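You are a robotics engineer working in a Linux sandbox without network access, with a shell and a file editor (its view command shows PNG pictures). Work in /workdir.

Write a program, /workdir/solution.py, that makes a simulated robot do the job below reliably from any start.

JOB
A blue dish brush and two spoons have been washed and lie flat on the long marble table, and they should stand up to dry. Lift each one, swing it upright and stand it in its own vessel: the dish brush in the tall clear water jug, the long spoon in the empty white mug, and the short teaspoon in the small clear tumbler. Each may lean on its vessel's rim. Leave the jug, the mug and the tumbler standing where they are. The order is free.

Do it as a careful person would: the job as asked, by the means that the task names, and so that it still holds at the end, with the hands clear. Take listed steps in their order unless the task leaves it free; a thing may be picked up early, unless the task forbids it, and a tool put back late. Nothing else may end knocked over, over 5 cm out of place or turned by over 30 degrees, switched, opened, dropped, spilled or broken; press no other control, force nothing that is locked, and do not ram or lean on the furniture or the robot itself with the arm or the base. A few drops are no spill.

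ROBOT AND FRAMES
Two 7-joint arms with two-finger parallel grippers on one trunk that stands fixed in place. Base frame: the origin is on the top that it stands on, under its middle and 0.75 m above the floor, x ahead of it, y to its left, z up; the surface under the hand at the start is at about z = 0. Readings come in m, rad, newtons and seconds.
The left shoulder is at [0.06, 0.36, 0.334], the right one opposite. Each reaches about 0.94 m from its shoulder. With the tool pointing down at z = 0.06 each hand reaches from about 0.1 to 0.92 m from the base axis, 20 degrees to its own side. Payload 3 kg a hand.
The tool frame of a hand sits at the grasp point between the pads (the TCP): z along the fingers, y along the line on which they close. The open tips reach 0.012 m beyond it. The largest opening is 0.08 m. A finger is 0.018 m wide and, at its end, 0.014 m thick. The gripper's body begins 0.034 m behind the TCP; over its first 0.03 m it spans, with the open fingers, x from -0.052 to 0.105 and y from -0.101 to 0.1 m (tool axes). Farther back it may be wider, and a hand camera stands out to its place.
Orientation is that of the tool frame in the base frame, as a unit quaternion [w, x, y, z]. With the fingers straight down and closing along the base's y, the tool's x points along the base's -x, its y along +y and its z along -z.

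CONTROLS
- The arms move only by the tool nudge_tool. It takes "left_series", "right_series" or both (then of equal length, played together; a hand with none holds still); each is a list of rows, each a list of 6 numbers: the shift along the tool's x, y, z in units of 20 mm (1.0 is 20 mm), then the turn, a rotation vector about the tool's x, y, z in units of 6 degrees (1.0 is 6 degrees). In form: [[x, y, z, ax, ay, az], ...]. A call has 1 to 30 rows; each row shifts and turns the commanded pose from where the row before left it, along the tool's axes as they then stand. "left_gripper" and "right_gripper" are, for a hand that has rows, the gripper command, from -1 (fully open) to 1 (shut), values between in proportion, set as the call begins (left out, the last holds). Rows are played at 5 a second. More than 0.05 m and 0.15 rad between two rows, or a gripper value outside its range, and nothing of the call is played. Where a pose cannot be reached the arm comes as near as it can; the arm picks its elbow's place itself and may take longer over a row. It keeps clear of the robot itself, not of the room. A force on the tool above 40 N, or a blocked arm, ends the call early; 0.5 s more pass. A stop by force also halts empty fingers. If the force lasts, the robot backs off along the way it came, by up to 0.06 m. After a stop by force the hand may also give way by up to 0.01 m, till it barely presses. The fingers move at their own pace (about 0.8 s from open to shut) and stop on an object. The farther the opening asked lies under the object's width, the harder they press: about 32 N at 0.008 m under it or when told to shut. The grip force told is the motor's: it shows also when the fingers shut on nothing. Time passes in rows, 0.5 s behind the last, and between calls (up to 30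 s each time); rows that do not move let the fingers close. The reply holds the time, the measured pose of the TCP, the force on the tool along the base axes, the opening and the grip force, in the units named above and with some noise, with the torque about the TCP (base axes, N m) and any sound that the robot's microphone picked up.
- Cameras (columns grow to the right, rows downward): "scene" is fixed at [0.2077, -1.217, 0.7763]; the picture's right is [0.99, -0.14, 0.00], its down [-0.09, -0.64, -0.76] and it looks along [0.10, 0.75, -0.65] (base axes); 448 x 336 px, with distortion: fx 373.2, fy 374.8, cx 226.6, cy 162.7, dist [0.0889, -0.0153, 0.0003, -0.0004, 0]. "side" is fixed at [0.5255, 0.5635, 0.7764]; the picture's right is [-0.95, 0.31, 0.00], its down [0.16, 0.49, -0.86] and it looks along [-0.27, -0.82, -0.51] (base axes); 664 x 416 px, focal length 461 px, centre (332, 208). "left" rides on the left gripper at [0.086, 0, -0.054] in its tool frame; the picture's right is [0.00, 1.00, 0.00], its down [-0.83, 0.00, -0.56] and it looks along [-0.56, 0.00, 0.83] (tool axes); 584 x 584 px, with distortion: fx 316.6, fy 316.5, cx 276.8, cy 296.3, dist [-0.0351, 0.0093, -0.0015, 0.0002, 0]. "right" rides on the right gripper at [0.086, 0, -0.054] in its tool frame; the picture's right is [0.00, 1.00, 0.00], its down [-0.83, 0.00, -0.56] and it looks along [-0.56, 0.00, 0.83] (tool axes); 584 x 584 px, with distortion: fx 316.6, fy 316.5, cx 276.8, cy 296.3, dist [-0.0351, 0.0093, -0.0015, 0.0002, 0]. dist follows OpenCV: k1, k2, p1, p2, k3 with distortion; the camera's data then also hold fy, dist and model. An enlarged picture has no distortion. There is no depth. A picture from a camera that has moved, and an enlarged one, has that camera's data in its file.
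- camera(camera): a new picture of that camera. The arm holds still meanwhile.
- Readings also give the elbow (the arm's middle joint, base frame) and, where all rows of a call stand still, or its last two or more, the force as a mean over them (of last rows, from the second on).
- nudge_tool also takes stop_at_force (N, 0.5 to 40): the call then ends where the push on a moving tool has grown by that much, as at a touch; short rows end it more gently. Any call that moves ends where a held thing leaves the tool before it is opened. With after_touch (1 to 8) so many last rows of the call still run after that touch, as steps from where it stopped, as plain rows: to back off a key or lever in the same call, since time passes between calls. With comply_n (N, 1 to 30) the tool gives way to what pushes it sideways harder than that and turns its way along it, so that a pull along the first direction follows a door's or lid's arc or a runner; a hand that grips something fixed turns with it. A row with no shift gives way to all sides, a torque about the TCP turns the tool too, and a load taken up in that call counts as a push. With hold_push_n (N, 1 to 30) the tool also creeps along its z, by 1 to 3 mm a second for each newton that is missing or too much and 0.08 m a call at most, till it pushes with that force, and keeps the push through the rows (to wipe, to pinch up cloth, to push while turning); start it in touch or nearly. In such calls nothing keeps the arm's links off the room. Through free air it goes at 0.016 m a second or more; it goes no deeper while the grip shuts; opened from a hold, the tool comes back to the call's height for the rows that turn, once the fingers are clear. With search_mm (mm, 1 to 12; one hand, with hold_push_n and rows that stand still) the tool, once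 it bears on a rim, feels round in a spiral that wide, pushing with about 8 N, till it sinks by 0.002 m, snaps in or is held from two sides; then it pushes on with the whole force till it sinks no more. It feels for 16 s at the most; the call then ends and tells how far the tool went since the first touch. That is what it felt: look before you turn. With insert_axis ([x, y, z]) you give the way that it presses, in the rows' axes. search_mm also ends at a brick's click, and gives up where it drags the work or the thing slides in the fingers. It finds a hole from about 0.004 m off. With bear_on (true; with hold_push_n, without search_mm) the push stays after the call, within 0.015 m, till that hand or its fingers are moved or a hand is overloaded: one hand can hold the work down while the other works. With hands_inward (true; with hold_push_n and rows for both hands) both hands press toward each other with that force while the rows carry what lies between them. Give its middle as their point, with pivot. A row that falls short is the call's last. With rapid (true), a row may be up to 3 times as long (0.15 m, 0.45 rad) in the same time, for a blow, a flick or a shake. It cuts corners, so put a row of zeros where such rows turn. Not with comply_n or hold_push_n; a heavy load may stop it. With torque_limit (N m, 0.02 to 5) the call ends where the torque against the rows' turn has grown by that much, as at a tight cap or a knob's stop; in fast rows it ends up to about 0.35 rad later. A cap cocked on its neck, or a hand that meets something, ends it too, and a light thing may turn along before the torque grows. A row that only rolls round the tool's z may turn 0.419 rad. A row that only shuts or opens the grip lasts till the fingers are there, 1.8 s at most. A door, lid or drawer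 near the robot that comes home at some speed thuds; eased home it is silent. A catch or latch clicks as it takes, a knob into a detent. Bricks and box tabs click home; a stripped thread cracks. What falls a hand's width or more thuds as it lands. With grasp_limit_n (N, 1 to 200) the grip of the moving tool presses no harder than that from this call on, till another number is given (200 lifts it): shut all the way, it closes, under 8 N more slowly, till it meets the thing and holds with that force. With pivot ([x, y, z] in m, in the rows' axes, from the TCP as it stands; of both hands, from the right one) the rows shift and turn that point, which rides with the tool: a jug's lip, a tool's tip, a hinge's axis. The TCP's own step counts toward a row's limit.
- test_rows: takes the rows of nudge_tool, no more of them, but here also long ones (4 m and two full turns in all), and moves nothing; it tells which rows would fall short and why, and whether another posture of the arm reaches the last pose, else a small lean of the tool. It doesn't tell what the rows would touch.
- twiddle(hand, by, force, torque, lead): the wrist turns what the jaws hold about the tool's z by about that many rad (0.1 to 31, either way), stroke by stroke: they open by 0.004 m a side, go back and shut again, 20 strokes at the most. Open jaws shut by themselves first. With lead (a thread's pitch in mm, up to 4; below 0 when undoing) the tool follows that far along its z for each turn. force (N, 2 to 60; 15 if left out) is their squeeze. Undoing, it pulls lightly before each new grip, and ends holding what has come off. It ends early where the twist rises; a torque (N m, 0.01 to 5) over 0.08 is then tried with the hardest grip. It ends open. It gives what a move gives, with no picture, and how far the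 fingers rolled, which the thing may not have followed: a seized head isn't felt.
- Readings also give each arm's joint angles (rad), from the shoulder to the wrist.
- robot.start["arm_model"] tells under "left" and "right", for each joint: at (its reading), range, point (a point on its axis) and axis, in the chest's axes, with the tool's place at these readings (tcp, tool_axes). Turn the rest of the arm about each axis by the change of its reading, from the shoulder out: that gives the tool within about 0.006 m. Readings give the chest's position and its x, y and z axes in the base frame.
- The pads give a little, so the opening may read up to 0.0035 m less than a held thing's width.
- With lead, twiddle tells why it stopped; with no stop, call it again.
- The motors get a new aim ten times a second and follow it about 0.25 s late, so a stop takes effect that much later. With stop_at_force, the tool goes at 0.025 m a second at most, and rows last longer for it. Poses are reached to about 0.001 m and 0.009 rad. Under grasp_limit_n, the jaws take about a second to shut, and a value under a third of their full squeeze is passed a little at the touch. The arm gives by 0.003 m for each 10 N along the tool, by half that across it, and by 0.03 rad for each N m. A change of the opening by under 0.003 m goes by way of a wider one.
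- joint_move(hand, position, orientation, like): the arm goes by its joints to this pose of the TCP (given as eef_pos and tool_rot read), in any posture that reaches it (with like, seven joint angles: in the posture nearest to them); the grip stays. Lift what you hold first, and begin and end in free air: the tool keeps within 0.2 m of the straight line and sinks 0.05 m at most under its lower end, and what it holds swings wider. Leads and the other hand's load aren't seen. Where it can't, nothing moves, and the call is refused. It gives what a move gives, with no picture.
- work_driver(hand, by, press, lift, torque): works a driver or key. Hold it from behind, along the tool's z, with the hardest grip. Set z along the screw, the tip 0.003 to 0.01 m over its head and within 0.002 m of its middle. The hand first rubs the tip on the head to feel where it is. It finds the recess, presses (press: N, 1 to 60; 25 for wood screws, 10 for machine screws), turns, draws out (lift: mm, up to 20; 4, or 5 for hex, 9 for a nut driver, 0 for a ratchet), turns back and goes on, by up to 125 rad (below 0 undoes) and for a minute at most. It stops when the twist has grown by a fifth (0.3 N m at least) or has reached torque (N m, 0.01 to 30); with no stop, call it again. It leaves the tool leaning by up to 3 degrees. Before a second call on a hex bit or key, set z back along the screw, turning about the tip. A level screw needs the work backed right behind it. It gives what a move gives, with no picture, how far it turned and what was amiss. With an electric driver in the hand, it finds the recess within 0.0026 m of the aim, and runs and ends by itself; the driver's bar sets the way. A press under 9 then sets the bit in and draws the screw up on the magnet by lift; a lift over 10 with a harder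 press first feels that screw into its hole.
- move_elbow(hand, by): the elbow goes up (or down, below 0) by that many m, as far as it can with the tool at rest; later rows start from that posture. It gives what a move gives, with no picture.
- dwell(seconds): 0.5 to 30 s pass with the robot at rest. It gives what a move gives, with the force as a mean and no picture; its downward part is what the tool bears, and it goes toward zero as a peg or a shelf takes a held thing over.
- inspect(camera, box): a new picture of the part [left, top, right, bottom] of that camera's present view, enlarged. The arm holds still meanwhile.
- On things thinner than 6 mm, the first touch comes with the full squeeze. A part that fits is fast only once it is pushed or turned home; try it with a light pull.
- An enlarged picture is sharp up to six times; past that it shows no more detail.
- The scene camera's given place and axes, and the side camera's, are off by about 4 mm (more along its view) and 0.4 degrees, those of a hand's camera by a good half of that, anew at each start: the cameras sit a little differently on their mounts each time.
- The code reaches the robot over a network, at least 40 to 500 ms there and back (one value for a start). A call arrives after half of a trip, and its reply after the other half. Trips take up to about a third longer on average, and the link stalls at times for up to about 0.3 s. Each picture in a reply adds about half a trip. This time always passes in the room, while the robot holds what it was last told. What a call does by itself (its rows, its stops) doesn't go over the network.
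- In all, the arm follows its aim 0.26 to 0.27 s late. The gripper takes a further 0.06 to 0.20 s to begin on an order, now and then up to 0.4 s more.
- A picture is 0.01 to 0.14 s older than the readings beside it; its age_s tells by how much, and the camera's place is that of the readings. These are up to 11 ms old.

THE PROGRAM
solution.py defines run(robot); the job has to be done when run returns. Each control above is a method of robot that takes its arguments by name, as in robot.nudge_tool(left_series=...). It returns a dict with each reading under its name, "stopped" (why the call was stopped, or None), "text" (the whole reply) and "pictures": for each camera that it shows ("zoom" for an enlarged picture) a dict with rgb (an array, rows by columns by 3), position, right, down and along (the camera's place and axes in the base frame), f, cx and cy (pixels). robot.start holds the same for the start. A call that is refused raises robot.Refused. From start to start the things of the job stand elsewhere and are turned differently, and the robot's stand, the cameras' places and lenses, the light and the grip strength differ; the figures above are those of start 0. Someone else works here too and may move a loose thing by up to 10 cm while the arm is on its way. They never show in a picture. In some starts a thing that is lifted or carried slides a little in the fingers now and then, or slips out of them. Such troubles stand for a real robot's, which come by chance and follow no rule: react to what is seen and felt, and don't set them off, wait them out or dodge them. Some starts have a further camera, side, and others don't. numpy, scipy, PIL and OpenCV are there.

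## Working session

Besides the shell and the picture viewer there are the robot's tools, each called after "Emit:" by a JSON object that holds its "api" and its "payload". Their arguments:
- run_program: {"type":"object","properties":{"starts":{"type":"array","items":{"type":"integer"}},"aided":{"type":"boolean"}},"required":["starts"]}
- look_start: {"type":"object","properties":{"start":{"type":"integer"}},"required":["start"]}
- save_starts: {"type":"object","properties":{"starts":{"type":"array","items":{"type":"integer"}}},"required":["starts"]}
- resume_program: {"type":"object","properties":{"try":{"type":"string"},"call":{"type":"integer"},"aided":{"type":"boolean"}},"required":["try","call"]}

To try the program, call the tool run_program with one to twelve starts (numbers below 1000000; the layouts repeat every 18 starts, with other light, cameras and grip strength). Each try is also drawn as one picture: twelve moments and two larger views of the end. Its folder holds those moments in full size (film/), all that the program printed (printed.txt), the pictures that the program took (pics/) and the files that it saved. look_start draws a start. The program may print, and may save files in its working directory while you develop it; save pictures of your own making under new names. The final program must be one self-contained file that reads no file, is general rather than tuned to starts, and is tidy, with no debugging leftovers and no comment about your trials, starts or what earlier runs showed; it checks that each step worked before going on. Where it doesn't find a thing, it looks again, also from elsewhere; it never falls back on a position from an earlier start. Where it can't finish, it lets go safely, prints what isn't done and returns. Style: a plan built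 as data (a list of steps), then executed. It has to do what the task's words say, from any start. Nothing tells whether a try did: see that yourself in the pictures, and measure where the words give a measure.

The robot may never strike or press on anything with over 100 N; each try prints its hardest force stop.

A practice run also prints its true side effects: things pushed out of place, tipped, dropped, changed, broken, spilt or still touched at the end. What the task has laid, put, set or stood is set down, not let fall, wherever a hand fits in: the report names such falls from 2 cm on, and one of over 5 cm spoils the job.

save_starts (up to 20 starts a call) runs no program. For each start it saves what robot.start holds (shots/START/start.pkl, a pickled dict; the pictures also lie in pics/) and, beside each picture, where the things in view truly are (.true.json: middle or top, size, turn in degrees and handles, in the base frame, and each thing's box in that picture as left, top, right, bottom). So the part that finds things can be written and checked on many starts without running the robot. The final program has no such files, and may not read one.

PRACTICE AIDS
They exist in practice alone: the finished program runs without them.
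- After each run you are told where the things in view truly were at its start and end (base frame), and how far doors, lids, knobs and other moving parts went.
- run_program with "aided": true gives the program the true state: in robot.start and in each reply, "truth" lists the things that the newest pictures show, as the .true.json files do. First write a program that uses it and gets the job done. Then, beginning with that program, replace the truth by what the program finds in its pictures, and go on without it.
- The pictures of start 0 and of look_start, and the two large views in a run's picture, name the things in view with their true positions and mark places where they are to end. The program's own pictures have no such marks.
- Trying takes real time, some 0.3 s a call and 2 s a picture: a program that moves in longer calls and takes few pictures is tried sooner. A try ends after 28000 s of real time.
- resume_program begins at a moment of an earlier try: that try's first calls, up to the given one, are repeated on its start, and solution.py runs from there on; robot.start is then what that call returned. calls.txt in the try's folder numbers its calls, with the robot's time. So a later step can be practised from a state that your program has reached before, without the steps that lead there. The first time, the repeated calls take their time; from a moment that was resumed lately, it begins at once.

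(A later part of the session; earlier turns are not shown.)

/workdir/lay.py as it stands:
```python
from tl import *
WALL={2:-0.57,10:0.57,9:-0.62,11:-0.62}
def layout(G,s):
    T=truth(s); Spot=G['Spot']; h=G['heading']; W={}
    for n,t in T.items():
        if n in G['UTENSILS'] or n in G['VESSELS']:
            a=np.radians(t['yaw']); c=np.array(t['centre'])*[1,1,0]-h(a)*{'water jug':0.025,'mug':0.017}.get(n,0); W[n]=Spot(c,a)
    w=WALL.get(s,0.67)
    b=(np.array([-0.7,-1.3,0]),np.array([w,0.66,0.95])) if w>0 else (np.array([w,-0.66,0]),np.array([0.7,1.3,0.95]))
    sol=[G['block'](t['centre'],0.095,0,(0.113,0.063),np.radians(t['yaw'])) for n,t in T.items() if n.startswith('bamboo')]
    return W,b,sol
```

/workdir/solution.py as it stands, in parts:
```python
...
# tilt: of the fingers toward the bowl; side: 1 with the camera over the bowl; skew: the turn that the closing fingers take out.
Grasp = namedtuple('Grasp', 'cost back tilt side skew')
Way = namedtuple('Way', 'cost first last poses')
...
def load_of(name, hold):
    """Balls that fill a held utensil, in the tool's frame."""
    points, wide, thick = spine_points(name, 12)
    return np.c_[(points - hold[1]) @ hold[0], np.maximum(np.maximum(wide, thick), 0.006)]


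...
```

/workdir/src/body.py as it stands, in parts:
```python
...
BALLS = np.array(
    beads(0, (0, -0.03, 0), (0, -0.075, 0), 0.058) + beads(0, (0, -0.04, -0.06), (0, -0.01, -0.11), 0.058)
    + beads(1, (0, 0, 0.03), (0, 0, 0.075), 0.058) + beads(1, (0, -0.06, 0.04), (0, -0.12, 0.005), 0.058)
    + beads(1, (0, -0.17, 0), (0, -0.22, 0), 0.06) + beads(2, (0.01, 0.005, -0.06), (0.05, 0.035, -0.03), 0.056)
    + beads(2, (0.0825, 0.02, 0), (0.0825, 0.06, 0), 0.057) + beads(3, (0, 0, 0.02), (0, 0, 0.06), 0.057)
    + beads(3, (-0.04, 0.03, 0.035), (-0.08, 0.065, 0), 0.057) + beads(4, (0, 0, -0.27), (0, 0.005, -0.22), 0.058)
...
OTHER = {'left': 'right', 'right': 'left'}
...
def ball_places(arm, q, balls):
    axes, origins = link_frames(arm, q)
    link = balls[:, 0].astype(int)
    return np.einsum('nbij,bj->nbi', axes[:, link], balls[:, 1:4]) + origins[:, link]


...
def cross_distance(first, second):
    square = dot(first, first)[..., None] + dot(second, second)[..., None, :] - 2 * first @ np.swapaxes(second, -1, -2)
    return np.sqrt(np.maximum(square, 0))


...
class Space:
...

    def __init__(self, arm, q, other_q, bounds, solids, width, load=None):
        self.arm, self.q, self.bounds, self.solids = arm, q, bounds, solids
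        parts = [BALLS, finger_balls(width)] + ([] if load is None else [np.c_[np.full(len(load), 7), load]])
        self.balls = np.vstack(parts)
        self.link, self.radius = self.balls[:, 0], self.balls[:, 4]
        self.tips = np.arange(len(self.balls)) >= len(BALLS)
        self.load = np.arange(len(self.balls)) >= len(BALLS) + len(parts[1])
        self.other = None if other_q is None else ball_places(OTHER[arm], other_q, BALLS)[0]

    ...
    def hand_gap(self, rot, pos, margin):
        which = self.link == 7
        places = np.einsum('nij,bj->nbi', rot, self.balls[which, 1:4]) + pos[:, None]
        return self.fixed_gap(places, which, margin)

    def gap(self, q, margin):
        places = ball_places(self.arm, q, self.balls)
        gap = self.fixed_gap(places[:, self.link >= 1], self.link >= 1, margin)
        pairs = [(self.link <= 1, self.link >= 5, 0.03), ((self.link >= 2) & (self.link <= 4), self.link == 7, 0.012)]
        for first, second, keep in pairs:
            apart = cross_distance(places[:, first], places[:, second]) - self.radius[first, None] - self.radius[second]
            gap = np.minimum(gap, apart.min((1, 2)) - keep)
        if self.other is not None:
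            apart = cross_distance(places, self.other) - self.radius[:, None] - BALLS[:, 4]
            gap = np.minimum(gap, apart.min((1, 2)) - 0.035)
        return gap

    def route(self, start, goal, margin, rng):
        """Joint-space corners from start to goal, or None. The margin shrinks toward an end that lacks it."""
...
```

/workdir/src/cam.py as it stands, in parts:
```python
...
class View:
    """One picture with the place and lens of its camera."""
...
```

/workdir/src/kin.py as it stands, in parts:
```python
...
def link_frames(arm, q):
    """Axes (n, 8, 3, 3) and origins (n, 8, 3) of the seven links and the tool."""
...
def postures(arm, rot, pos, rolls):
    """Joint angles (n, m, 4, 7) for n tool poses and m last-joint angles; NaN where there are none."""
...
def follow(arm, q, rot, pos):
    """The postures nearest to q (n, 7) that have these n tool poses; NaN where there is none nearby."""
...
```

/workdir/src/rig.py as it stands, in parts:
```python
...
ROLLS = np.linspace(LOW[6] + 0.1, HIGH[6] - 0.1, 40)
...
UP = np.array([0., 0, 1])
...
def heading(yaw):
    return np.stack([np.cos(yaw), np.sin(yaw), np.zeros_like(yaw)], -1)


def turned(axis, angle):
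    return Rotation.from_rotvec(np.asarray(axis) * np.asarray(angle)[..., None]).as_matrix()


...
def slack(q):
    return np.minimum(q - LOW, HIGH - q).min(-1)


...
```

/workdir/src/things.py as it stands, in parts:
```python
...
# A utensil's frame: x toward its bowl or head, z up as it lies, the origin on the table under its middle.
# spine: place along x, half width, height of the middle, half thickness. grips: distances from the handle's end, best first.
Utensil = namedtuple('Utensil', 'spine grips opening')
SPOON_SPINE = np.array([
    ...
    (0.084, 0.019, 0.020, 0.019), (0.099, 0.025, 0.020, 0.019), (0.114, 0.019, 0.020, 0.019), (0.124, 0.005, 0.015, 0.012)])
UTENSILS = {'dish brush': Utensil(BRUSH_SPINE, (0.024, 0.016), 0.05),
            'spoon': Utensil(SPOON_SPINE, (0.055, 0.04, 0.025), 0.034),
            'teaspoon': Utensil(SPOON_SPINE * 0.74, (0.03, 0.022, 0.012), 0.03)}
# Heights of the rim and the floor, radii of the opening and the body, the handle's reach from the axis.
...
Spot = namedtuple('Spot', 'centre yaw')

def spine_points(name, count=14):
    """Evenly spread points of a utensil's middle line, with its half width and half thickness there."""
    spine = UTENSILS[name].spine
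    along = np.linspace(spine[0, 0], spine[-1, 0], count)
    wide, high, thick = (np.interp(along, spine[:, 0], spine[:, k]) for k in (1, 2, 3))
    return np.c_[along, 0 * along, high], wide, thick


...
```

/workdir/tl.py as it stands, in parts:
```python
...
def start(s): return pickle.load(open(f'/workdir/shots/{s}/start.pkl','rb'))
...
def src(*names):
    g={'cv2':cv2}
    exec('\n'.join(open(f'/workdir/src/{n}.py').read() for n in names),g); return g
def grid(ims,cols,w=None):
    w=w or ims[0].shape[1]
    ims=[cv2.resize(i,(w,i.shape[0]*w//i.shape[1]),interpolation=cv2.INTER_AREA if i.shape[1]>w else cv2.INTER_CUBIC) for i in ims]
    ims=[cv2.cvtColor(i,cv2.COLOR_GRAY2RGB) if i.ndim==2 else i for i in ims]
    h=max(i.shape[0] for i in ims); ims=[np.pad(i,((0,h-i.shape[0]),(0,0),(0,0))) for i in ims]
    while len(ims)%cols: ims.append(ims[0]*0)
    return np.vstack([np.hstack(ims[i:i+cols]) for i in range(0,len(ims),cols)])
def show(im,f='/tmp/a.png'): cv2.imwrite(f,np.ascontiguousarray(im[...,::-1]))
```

Emit:
{"api": "run_program", "payload": {"starts": [34,52], "aided": true}}

```text
start 34: the program ran to its end; ended at 45 s after 23 calls; force stops 0; side effects: dessert spoon is still touched; picture: runs/014_start34/film.png
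truly, at the start (base frame, m): dish brush middle [0.144, -0.763, 0.02], turned -82.0 degrees; water jug middle [0.369, -0.808, 0.105], turned -168.0 degrees; spoon middle [0.079, -0.18, 0.009], turned 178.0 degrees; mug middle [0.559, -0.716, 0.048], turned -126.0 degrees; teaspoon middle [0.208, -0.373, 0.007], turned 143.0 degrees; tumbler middle [0.301, -0.557, 0.046], turned -145.0 degrees; bamboo lid middle [0.585, -0.13, 0.085], turned -88.0 degrees; bamboo lid middle [0.41, -0.2, 0.085], turned -93.0 degrees; tissue middle [0.407, -0.2, 0.068]; tissue box middle [0.585, -0.13, 0.041], turned -88.0 degrees; tissue box middle [0.41, -0.2, 0.041], turned -93.0 degrees; tissue refill pack middle [0.57, 0.12, 0.025]
truly, at the end (base frame, m): dish brush middle [0.144, -0.763, 0.02], turned -82.0 degrees; water jug middle [0.369, -0.808, 0.105], turned -168.0 degrees; spoon middle [0.17, -0.183, 0.106], turned 178.0 degrees; mug middle [0.559, -0.716, 0.048], turned -126.0 degrees; teaspoon middle [0.208, -0.373, 0.007], turned 143.0 degrees; tumbler middle [0.301, -0.557, 0.046], turned -145.0 degrees; bamboo lid middle [0.41, -0.2, 0.085], turned -93.0 degrees; tissue middle [0.407, -0.2, 0.068]; tissue box middle [0.41, -0.2, 0.041], turned -93.0 degrees; microfibre cloth middle [0.293, 0.045, 0.007]; bamboo lid middle [0.585, -0.13, 0.085], turned -88.0 degrees; tissue box middle [0.585, -0.13, 0.041], turned -88.0 degrees
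== spoon [ 0.065 22.     1.     0.   ] {} 0
== spoon [ 0.065 35.     1.     0.   ] {} 0
== spoon [ 0.05 12.    1.    0.  ] {} 0
== spoon [0.03 0.   1.   0.  ] {} 0
== teaspoon [ 0.045 22.     1.     0.   ] {} 0
== teaspoon [ 0.035 12.     1.     0.   ] {} 0
== teaspoon [ 0.018 45.     1.     0.   ] {} 0
== spoon [ 0.02 45.    1.    0.  ] {} 78
hover   w 0.0345  c [0.079, -0.18, 0.009] yaw 178 tilt 0 | hand h [ 13.7 -36.1 108.1] pitch 47
shut    w 0.0112  c [0.079, -0.18, 0.009] yaw 178 tilt 0 | hand h [30.  -0.2 39.9] pitch 45
up      w 0.0113  c [0.083, -0.181, 0.039] yaw 178 tilt 24 | hand h [14.8 -0.4 52.9] pitch 23
high    w 0.0113  c [0.087, -0.18, 0.14] yaw 178 tilt 32 | hand h [ 8.  -0.5 56.5] pitch 14
shaken  w 0.0113  c [0.088, -0.18, 0.136] yaw 178 tilt 35 | hand h [ 6.   0.4 56.4] pitch 11
vert    w 0.0113  c [0.131, -0.179, 0.147] yaw 178 tilt 70 | hand h [ 6.2  0.3 57.1] pitch 12
back    w 0.0113  c [0.089, -0.18, 0.136] yaw 178 tilt 35 | hand h [ 6.1 -0.  56.7] pitch 11

start 52: the program ran to its end; ended at 45 s after 23 calls; force stops 0; side effects: none; picture: runs/014_start52/film.png
truly, at the start (base frame, m): dish brush middle [0.144, -0.763, 0.02], turned -82.0 degrees; water jug middle [0.369, -0.808, 0.105], turned -168.0 degrees; spoon middle [0.079, -0.18, 0.009], turned 178.0 degrees; mug middle [0.559, -0.717, 0.048], turned -126.0 degrees; teaspoon middle [0.208, -0.373, 0.007], turned 143.0 degrees; tumbler middle [0.301, -0.557, 0.046], turned -145.0 degrees
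truly, at the end (base frame, m): dish brush middle [0.144, -0.763, 0.02], turned -82.0 degrees; water jug middle [0.369, -0.808, 0.105], turned -168.0 degrees; spoon middle [0.022, -0.2, 0.009], turned -179.0 degrees; mug middle [0.559, -0.717, 0.048], turned -126.0 degrees; teaspoon middle [0.208, -0.373, 0.007], turned 143.0 degrees; tumbler middle [0.301, -0.557, 0.046], turned -145.0 degrees; bamboo lid middle [0.41, -0.2, 0.085], turned -93.0 degrees; tissue middle [0.406, -0.2, 0.068]; tissue box middle [0.41, -0.2, 0.041], turned -93.0 degrees; microfibre cloth middle [0.293, 0.045, 0.007]; bamboo lid middle [0.585, -0.13, 0.085], turned -88.0 degrees; tissue box middle [0.585, -0.13, 0.041], turned -88.0 degrees
== spoon [ 0.065 22.     1.     0.   ] {} 0
== spoon [ 0.065 35.     1.     0.   ] {} 0
== spoon [ 0.05 12.    1.    0.  ] {} 0
== spoon [0.03 0.   1.   0.  ] {} 0
== teaspoon [ 0.045 22.     1.     0.   ] {} 0
== teaspoon [ 0.035 12.     1.     0.   ] {} 0
== teaspoon [ 0.018 45.     1.     0.   ] {} 0
== spoon [ 0.02 45.    1.    0.  ] {} 78
hover   w 0.0342  c [0.079, -0.18, 0.009] yaw 178 tilt 0 | hand h [ 12.7 -35.2 107.7] pitch 47
shut    w 0.0  c [0.022, -0.2, 0.009] yaw -179 tilt 14 | hand h [ 71.2 -19.8  79.9] pitch 45
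up      w 0.0  c [0.022, -0.2, 0.009] yaw -179 tilt 14 | hand h [ 28.7 -20.9 121.5] pitch 45
high    w 0.0  c [0.022, -0.2, 0.009] yaw -179 tilt 14 | hand h [-49.2 -18.  199.9] pitch 45
shaken  w 0.0  c [0.022, -0.2, 0.009] yaw -179 tilt 14 | hand h [-50.7 -20.3 200.5] pitch 45
vert    w 0.0  c [0.022, -0.2, 0.009] yaw -179 tilt 14 | hand h [ 57.1 -19.9 231.2] pitch 77
back    w 0.0  c [0.022, -0.2, 0.009] yaw -179 tilt 14 | hand h [-49.2 -20.4 202.1] pitch 45
```

```bash
cd /workdir; for r in runs/014* runs/015*; do echo $r; cut -c1-200 $r/printed.txt | grep -v '^hover\|^left'; done
```

```text
runs/014_start34
== spoon [ 0.065 22.     1.     0.   ] {} 0
== spoon [ 0.065 35.     1.     0.   ] {} 0
== spoon [ 0.05 12.    1.    0.  ] {} 0
== spoon [0.03 0.   1.   0.  ] {} 0
== teaspoon [ 0.045 22.     1.     0.   ] {} 0
== teaspoon [ 0.035 12.     1.     0.   ] {} 0
== teaspoon [ 0.018 45.     1.     0.   ] {} 0
== spoon [ 0.02 45.    1.    0.  ] {} 78
shut    w 0.0112  c [0.079, -0.18, 0.009] yaw 178 tilt 0 | hand h [30.  -0.2 39.9] pitch 45
up      w 0.0113  c [0.083, -0.181, 0.039] yaw 178 tilt 24 | hand h [14.8 -0.4 52.9] pitch 23
high    w 0.0113  c [0.087, -0.18, 0.14] yaw 178 tilt 32 | hand h [ 8.  -0.5 56.5] pitch 14
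shaken  w 0.0113  c [0.088, -0.18, 0.136] yaw 178 tilt 35 | hand h [ 6.   0.4 56.4] pitch 11
vert    w 0.0113  c [0.131, -0.179, 0.147] yaw 178 tilt 70 | hand h [ 6.2  0.3 57.1] pitch 12
back    w 0.0113  c [0.089, -0.18, 0.136] yaw 178 tilt 35 | hand h [ 6.1 -0.  56.7] pitch 11
runs/014_start52
== spoon [ 0.065 22.     1.     0.   ] {} 0
== spoon [ 0.065 35.     1.     0.   ] {} 0
== spoon [ 0.05 12.    1.    0.  ] {} 0
== spoon [0.03 0.   1.   0.  ] {} 0
== teaspoon [ 0.045 22.     1.     0.   ] {} 0
== teaspoon [ 0.035 12.     1.     0.   ] {} 0
== teaspoon [ 0.018 45.     1.     0.   ] {} 0
== spoon [ 0.02 45.    1.    0.  ] {} 78
shut    w 0.0  c [0.022, -0.2, 0.009] yaw -179 tilt 14 | hand h [ 71.2 -19.8  79.9] pitch 45
up      w 0.0  c [0.022, -0.2, 0.009] yaw -179 tilt 14 | hand h [ 28.7 -20.9 121.5] pitch 45
high    w 0.0  c [0.022, -0.2, 0.009] yaw -179 tilt 14 | hand h [-49.2 -18.  199.9] pitch 45
shaken  w 0.0  c [0.022, -0.2, 0.009] yaw -179 tilt 14 | hand h [-50.7 -20.3 200.5] pitch 45
vert    w 0.0  c [0.022, -0.2, 0.009] yaw -179 tilt 14 | hand h [ 57.1 -19.9 231.2] pitch 77
back    w 0.0  c [0.022, -0.2, 0.009] yaw -179 tilt 14 | hand h [-49.2 -20.4 202.1] pitch 45
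runs/015*cut: 'runs/015*/printed.txt': No such file or directory
```

```bash
cd /workdir
python3 -c "
from lay import *
G=src('kin','cam'); View=G['View']; ims=[]
for s in range(18):
    v=View(start(s)['pictures']['scene']); print(s,v.eye,v.axes[:,2])
    ims.append((255*np.clip(v.rgb/255.*1.2,0,1)**0.7).astype(np.uint8))
show(grid(ims,6,300))"
```

```text
0 [ 0.208 -1.217  0.776] [ 0.105  0.755 -0.648]
1 [ 0.415 -1.064  1.065] [-0.092  0.52  -0.849]
2 [-0.217  0.927  1.121] [ 0.159 -0.51  -0.845]
3 [0.547 0.687 0.851] [-0.236 -0.764 -0.601]
4 [ 0.32  -1.272  0.92 ] [ 0.077  0.846 -0.528]
5 [0.315 0.676 0.871] [-0.179 -0.727 -0.663]
6 [ 0.409 -1.296  0.812] [-0.097  0.763 -0.639]
7 [-0.603 -1.013  0.989] [ 0.64   0.532 -0.554]
8 [ 0.576 -0.87   0.926] [-0.158  0.624 -0.765]
9 [-0.493  1.115  1.014] [ 0.334 -0.572 -0.749]
10 [-0.51  -1.048  1.498] [ 0.36   0.555 -0.75 ]
11 [-0.417  1.362  0.912] [ 0.203 -0.723 -0.661]
12 [-0.357 -0.736  0.931] [ 0.6    0.324 -0.731]
13 [ 0.496 -1.07   0.927] [-0.275  0.633 -0.724]
14 [0.351 0.877 0.957] [-0.025 -0.808 -0.589]
15 [ 0.426 -1.445  1.041] [-0.12   0.751 -0.65 ]
16 [ 0.526 -1.095  1.014] [-0.267  0.474 -0.839]
17 [-0.445 -0.521  0.937] [ 0.691  0.15  -0.707]
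```

View /tmp/a.png

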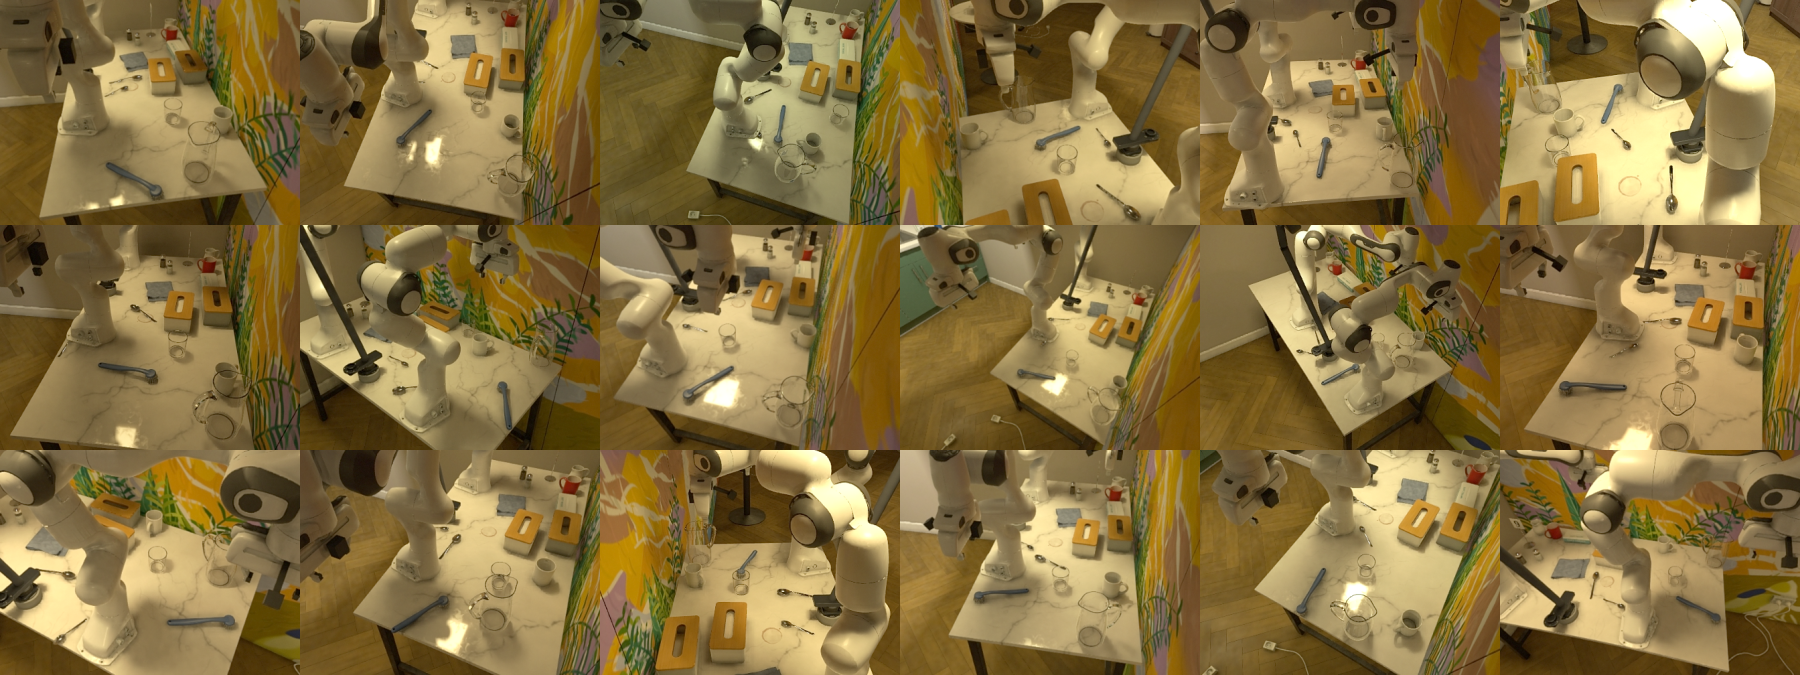

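```bash
cd /workdir; python3 - <<'EOF'
s=open('src/things.py').read()
s=s.replace("(0.024, 0.016), 0.05)","(0.028, 0.02), 0.05, 0.0)").replace("(0.055, 0.04, 0.025), 0.034)","(0.036, 0.022), 0.034, 0.2)").replace("(0.03, 0.022, 0.012), 0.03)","(0.028, 0.017), 0.03, 0.2)")
s=s.replace("'spine grips opening'","'spine grips opening droop'")
s=s.replace("# spine: place along x, half width, height of the middle, half thickness. grips: distances from the handle's end, best first.",
"# spine: place along x, half width, height of the middle, half thickness. grips: distances from the handle's end, best first.\n# droop: the angle to the fingers at which it comes to rest when it hangs from them.")
s=s.replace('''def spine_points(name, count=14):
    """Evenly spread points of a utensil's middle line, with its half width and half thickness there."""
    spine = UTENSILS[name].spine
    along = np.linspace(spine[0, 0], spine[-1, 0], count)
    wide, high, thick = (np.interp(along, spine[:, 0], spine[:, k]) for k in (1, 2, 3))
    return np.c_[along, 0 * along, high], wide, thick
''','''def length_of(name):
    return np.ptp(UTENSILS[name].spine[:, 0])


def section(name, back):
    """A utensil's middle line, half width and half thickness at this distance from its handle's end."""
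    spine = UTENSILS[name].spine
    along = spine[0, 0] + np.asarray(back)
    wide, high, thick = (np.interp(along, spine[:, 0], spine[:, k]) for k in (1, 2, 3))
    return np.stack([along, 0 * along, high], -1), wide, thick


def sections(name, count):
    return section(name, np.linspace(0, length_of(name), count))
''')
open('src/things.py','w').write(s)

s=open('src/body.py').read()
s=s.replace("        if self.other is not None:\n            apart = cross_distance(places, self.other) - self.radius[:, None] - BALLS[:, 4]\n            gap = np.minimum(gap, apart.min((1, 2)) - 0.035)\n        return gap",
"        apart = cross_distance(places, self.other) - self.radius[:, None] - BALLS[:, 4]\n        gap = np.minimum(gap, apart.min((1, 2)) - 0.035)\n        if self.steep is not None:\n            gap = np.minimum(gap, 0.2 * (-link_frames(self.arm, q)[0][:, 7, 2, 2] - self.steep))\n        return gap")
s=s.replace("None if other_q is None else ball_places(OTHER[arm], other_q, BALLS)[0]","ball_places(OTHER[arm], other_q, BALLS)[0]")
s=s.replace("width, load=None):\n        self.arm, self.q, self.bounds, self.solids = arm, q, bounds, solids","width, load=None, steep=None):\n        self.arm, self.q, self.bounds, self.solids, self.steep = arm, q, bounds, solids, steep")
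s=s.replace("return np.einsum('nbij,bj->nbi', axes[:, link], balls[:, 1:4]) + origins[:, link]","return sum(axes[:, link, :, k] * balls[:, k + 1, None] for k in range(3)) + origins[:, link]")
open('src/body.py','w').write(s)
EOF
cat > src/plan.py <<'EOF'
# ---------------------------------------------------------------- grasps and placings
# back: from the handle's end; tilt: of the fingers toward the bowl; side: 1 with the camera toward the bowl;
# skew: the turn that the closing fingers take out.
Grasp = namedtuple('Grasp', 'cost back tilt side skew')
Way = namedtuple('Way', 'cost first last poses index')
HOVER, OVER_RIM, SKIM = 0.05, 0.03, 0.005


def compose(first, second):
    return first[0] @ second[0], first[1] + first[0] @ second[1]


def inverse(pose):
    return pose[0].T, -pose[0].T @ pose[1]


def shifted(pose, by):
    return pose[0], pose[1] + by


def lying(spot):
    return turned(UP, spot.yaw), spot.centre


def hold_of(name, grasp, skew):
    """The tool's pose in the utensil's frame: the pads on the handle, or as low as the table lets them."""
    sin, cos = np.sin(grasp.tilt), np.cos(grasp.tilt)
    x, z = grasp.side * np.array([cos, 0, sin]), np.array([sin, 0, -cos])
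    point = section(name, grasp.back)[0]
    above = max(0.012 * cos + 0.009 * abs(sin) - point[2], 0.004)
    return compose((turned(UP, skew), point), (np.stack([x, np.cross(z, x), z], -1), above * UP))


def hanging(name, back, pitch, roll=0.0, pivot=(-0.005, 0, 0.007)):
    """The tool's pose in the frame of a utensil that hangs from the pads at this angle to the fingers."""
    rot = turned([0, 1, 0], pitch - np.pi / 2) @ np.diag([1., -1, -1]) @ turned([1, 0, 0], roll)
    rot = rot @ np.diag([1., -1, -1])
    return inverse((rot, np.asarray(pivot) - rot @ section(name, back)[0]))


def load_of(name, hold):
    """Balls that fill a held utensil, in the tool's frame."""
    points, wide, thick = sections(name, 12)
    return np.c_[(points - hold[1]) @ hold[0], np.maximum(np.maximum(wide, thick), 0.006)]


def lifting_grasps(name):
    """Slanting fingers near the handle's end, where the utensil swings down between the pads as it is lifted."""
    return sorted(Grasp(0.6 * rank + (45 - tilt) / 8 + abs(skew) / 10, back, np.radians(tilt), 1, np.radians(skew))
                  for rank, back in enumerate(UTENSILS[name].grips) for tilt in (45, 38) for skew in (0, -12, 12))


def shifting_grasps(name):
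    length = length_of(name)
    widest = np.linspace(0, length, 60)[sections(name, 60)[1].argmax()]
    return [Grasp(abs(tilt) / 40 + abs(skew) / 15 + 3 * abs(back / length - 0.45) + (back == widest), back, np.radians(tilt), side, np.radians(skew))
            for back in [*np.linspace(0.012, 0.64 * length, 7), widest] for tilt in (0, -10, 10, -20, 20, -33, 33, -45, 45)
            for side in (1, -1) for skew in (0, -15, 15, -30, 30, -45, 45) if tilt * side > -25]


def opening_for(name, grasp):
    wide = section(name, grasp.back)[1]
    return min((2 * wide + 0.018 * abs(np.sin(grasp.skew))) / np.cos(grasp.skew) + 0.022, 0.08)


def stack(paths):
    return (np.array([[pose[k] for pose in path] for path in paths]) for k in (0, 1))


def room_along(space, paths, margin):
    """For each path of tool poses, the least gap round the hand."""
    rot, pos = stack(paths)
    return space.hand_gap(rot.reshape(-1, 3, 3), pos.reshape(-1, 3), margin).reshape(len(paths), -1).min(1)


def clear_ways(space, paths, margin, costs=0.0, most=40):
    """The cheapest ways for the arm to take the tool along one of these paths, best first."""
    if not paths:
        return []
    (rot, pos), room = stack(paths), room_along(space, paths, margin)
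    costs = costs + 100 * np.maximum(0.012 - room, 0)
    index = np.array([i for i in np.argsort(costs) if room[i] > 0][:150], int)
    track = postures(space.arm, rot[index, 0], pos[index, 0], ROLLS).reshape(-1, 1, 7)
    index = np.repeat(index, 4 * len(ROLLS))
    for k in range(1, pos.shape[1] + 1):
        keep = slack(track[:, -1]) > 0.1
        track, index = track[keep], index[keep]
        if k < pos.shape[1]:
            track = np.concatenate([track, follow(space.arm, track[:, -1], rot[index, k], pos[index, k])[:, None]], 1)
    strides = np.linalg.norm(np.diff(pos, axis=1), axis=-1) + 0.1 * np.linalg.norm(np.diff(rot, axis=1), axis=(-1, -2)) + 0.01
    strain = (np.abs(np.diff(track, axis=1)).max(-1) / strides[index]).max(1, initial=0)
    cost = costs[index] + 0.15 * strain + 3 * np.maximum(0.45 - slack(track).min(1), 0)
    cost += 0.4 * np.linalg.norm(track[:, 0] - space.q, axis=1)
    order, ways = [i for i in np.argsort(cost) if strain[i] < 14][:2500], []
    for part in np.split(np.array(order, int), range(80, len(order), 80)):
        gap = np.full(len(part), np.inf)
        for k in range(pos.shape[1])[::-1]:
            gap[gap > 0] = np.minimum(gap[gap > 0], space.gap(track[part[gap > 0], k], margin))
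        ways += [Way(cost[i] + 50 * max(min(room[index[i]], 0.02) - g, 0), track[i, 0], track[i, -1], paths[index[i]], index[i])
                 for i, g in zip(part, gap) if g > 0]
        if len(ways) >= most:
            break
    return sorted(ways, key=lambda way: way.cost)


def approaches(rot):
    """Offsets from which the fingers can come down on a handle: from above, or from a side too."""
    return [HOVER * UP] + [HOVER * (UP + heading(np.arctan2(rot[1, 1], rot[0, 1]) + turn)) for turn in np.arange(8) * np.pi / 4]


def lifting_paths(name, spot):
    """Paths from the top of the lift down to the handle, with their grasps and costs."""
    paths, grasps, costs = [], [], []
    for grasp in lifting_grasps(name):
        pose = compose(lying(spot), hold_of(name, grasp, grasp.skew))
        for rank, away in enumerate(approaches(pose[0])):
            top = away + (0.75 * length_of(name) - 0.02) * UP
            paths.append([shifted(pose, by) for by in (top, (top + away) / 2, away, away / 2, 0)])
            grasps.append(grasp)
            costs.append(grasp.cost + 0.7 * (rank > 0))
    return paths, grasps, np.array(costs)


def standing(name, vessel, toward):
    """A utensil's pose upright on the vessel's floor, and leaning in that direction till it is close to the rim."""
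    points, wide, thick = sections(name, 60)
    rot, tip = turned([0, 1, 0], np.pi / 2), vessel.floor * UP
    upright = leaning = rot, tip - rot @ [points[-1, 0], 0, (points[:, 2] + thick).max() / 2]
    skin = np.concatenate([points + np.c_[0 * wide, a * wide, b * thick] for a, b in ((1, 0), (-1, 0), (0, 1), (0, -1))])
    for angle in np.radians(np.arange(1, 22)):
        swing = turned(heading(toward + np.pi / 2), angle)
        pose = compose((swing, tip - swing @ tip), upright)
        places = skin @ pose[0].T + pose[1]
        if np.linalg.norm(places[places[:, 2] < vessel.top, :2], axis=1).max() > vessel.inner - 0.005:
            break
        leaning = pose
    return upright, leaning


def placing_path(hold, vessel, stance, spot):
    """From over the rim down to the floor, over to the rim, and back off the handle."""
    upright, leaning = (compose(compose(lying(spot), pose), hold) for pose in stance)
    rise, back = (vessel.top - vessel.floor + OVER_RIM) * UP, 0.06 * -leaning[0][:, 2] + 0.02 * UP
    return [shifted(upright, share * rise) for share in (1, 0.5, 0)] + [shifted(leaning, share * back) for share in (0, 0.5, 1)]


def placings(name, vessel, centre, bounds):
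    """Stances, turns and costs for standing a utensil so that its handle keeps off the walls."""
    for toward, cost in ((0, 0), (180, 0), (60, 1), (-60, 1), (120, 1), (-120, 1)):
        stance = standing(name, vessel, np.radians(toward))
        for yaw in np.radians(np.arange(0, 360, 12)):
            rot, pos = compose(lying(Spot(centre, yaw)), stance[1])
            end = pos + rot @ section(name, 0)[0]
            if np.minimum(end - bounds[0], bounds[1] - end)[:2].min() > 0.04:
                yield stance, yaw, cost


EOF
cat > an10.py <<'EOF'
from lay import *
G=src('kin','cam','body','rig','things','plan'); globals().update(G)
g=lifting_grasps('spoon')[0]
print(hold_of('spoon',g,0)); print(hanging('spoon',g.back,g.tilt)); print(inverse(hanging('spoon',g.back,0.2)))
R,p=inverse(hold_of('spoon',g,0)); print(p+R@section('spoon',g.back)[0])
EOF
python3 an10.py
```

```text
(array([[ 0.707,  0.   ,  0.707],
       [ 0.   , -1.   ,  0.   ],
       [ 0.707,  0.   , -0.707]]), array([-0.059,  0.   ,  0.015]))
(array([[ 0.707,  0.   ,  0.707],
       [ 0.   ,  1.   ,  0.   ],
       [-0.707,  0.   ,  0.707]]), array([-0.06 ,  0.   , -0.004]))
(array([[ 0.199,  0.   , -0.98 ],
       [ 0.   ,  1.   ,  0.   ],
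       [ 0.98 ,  0.   ,  0.199]]), array([0.011, 0.   , 0.064]))
[-0.008  0.     0.008]
```

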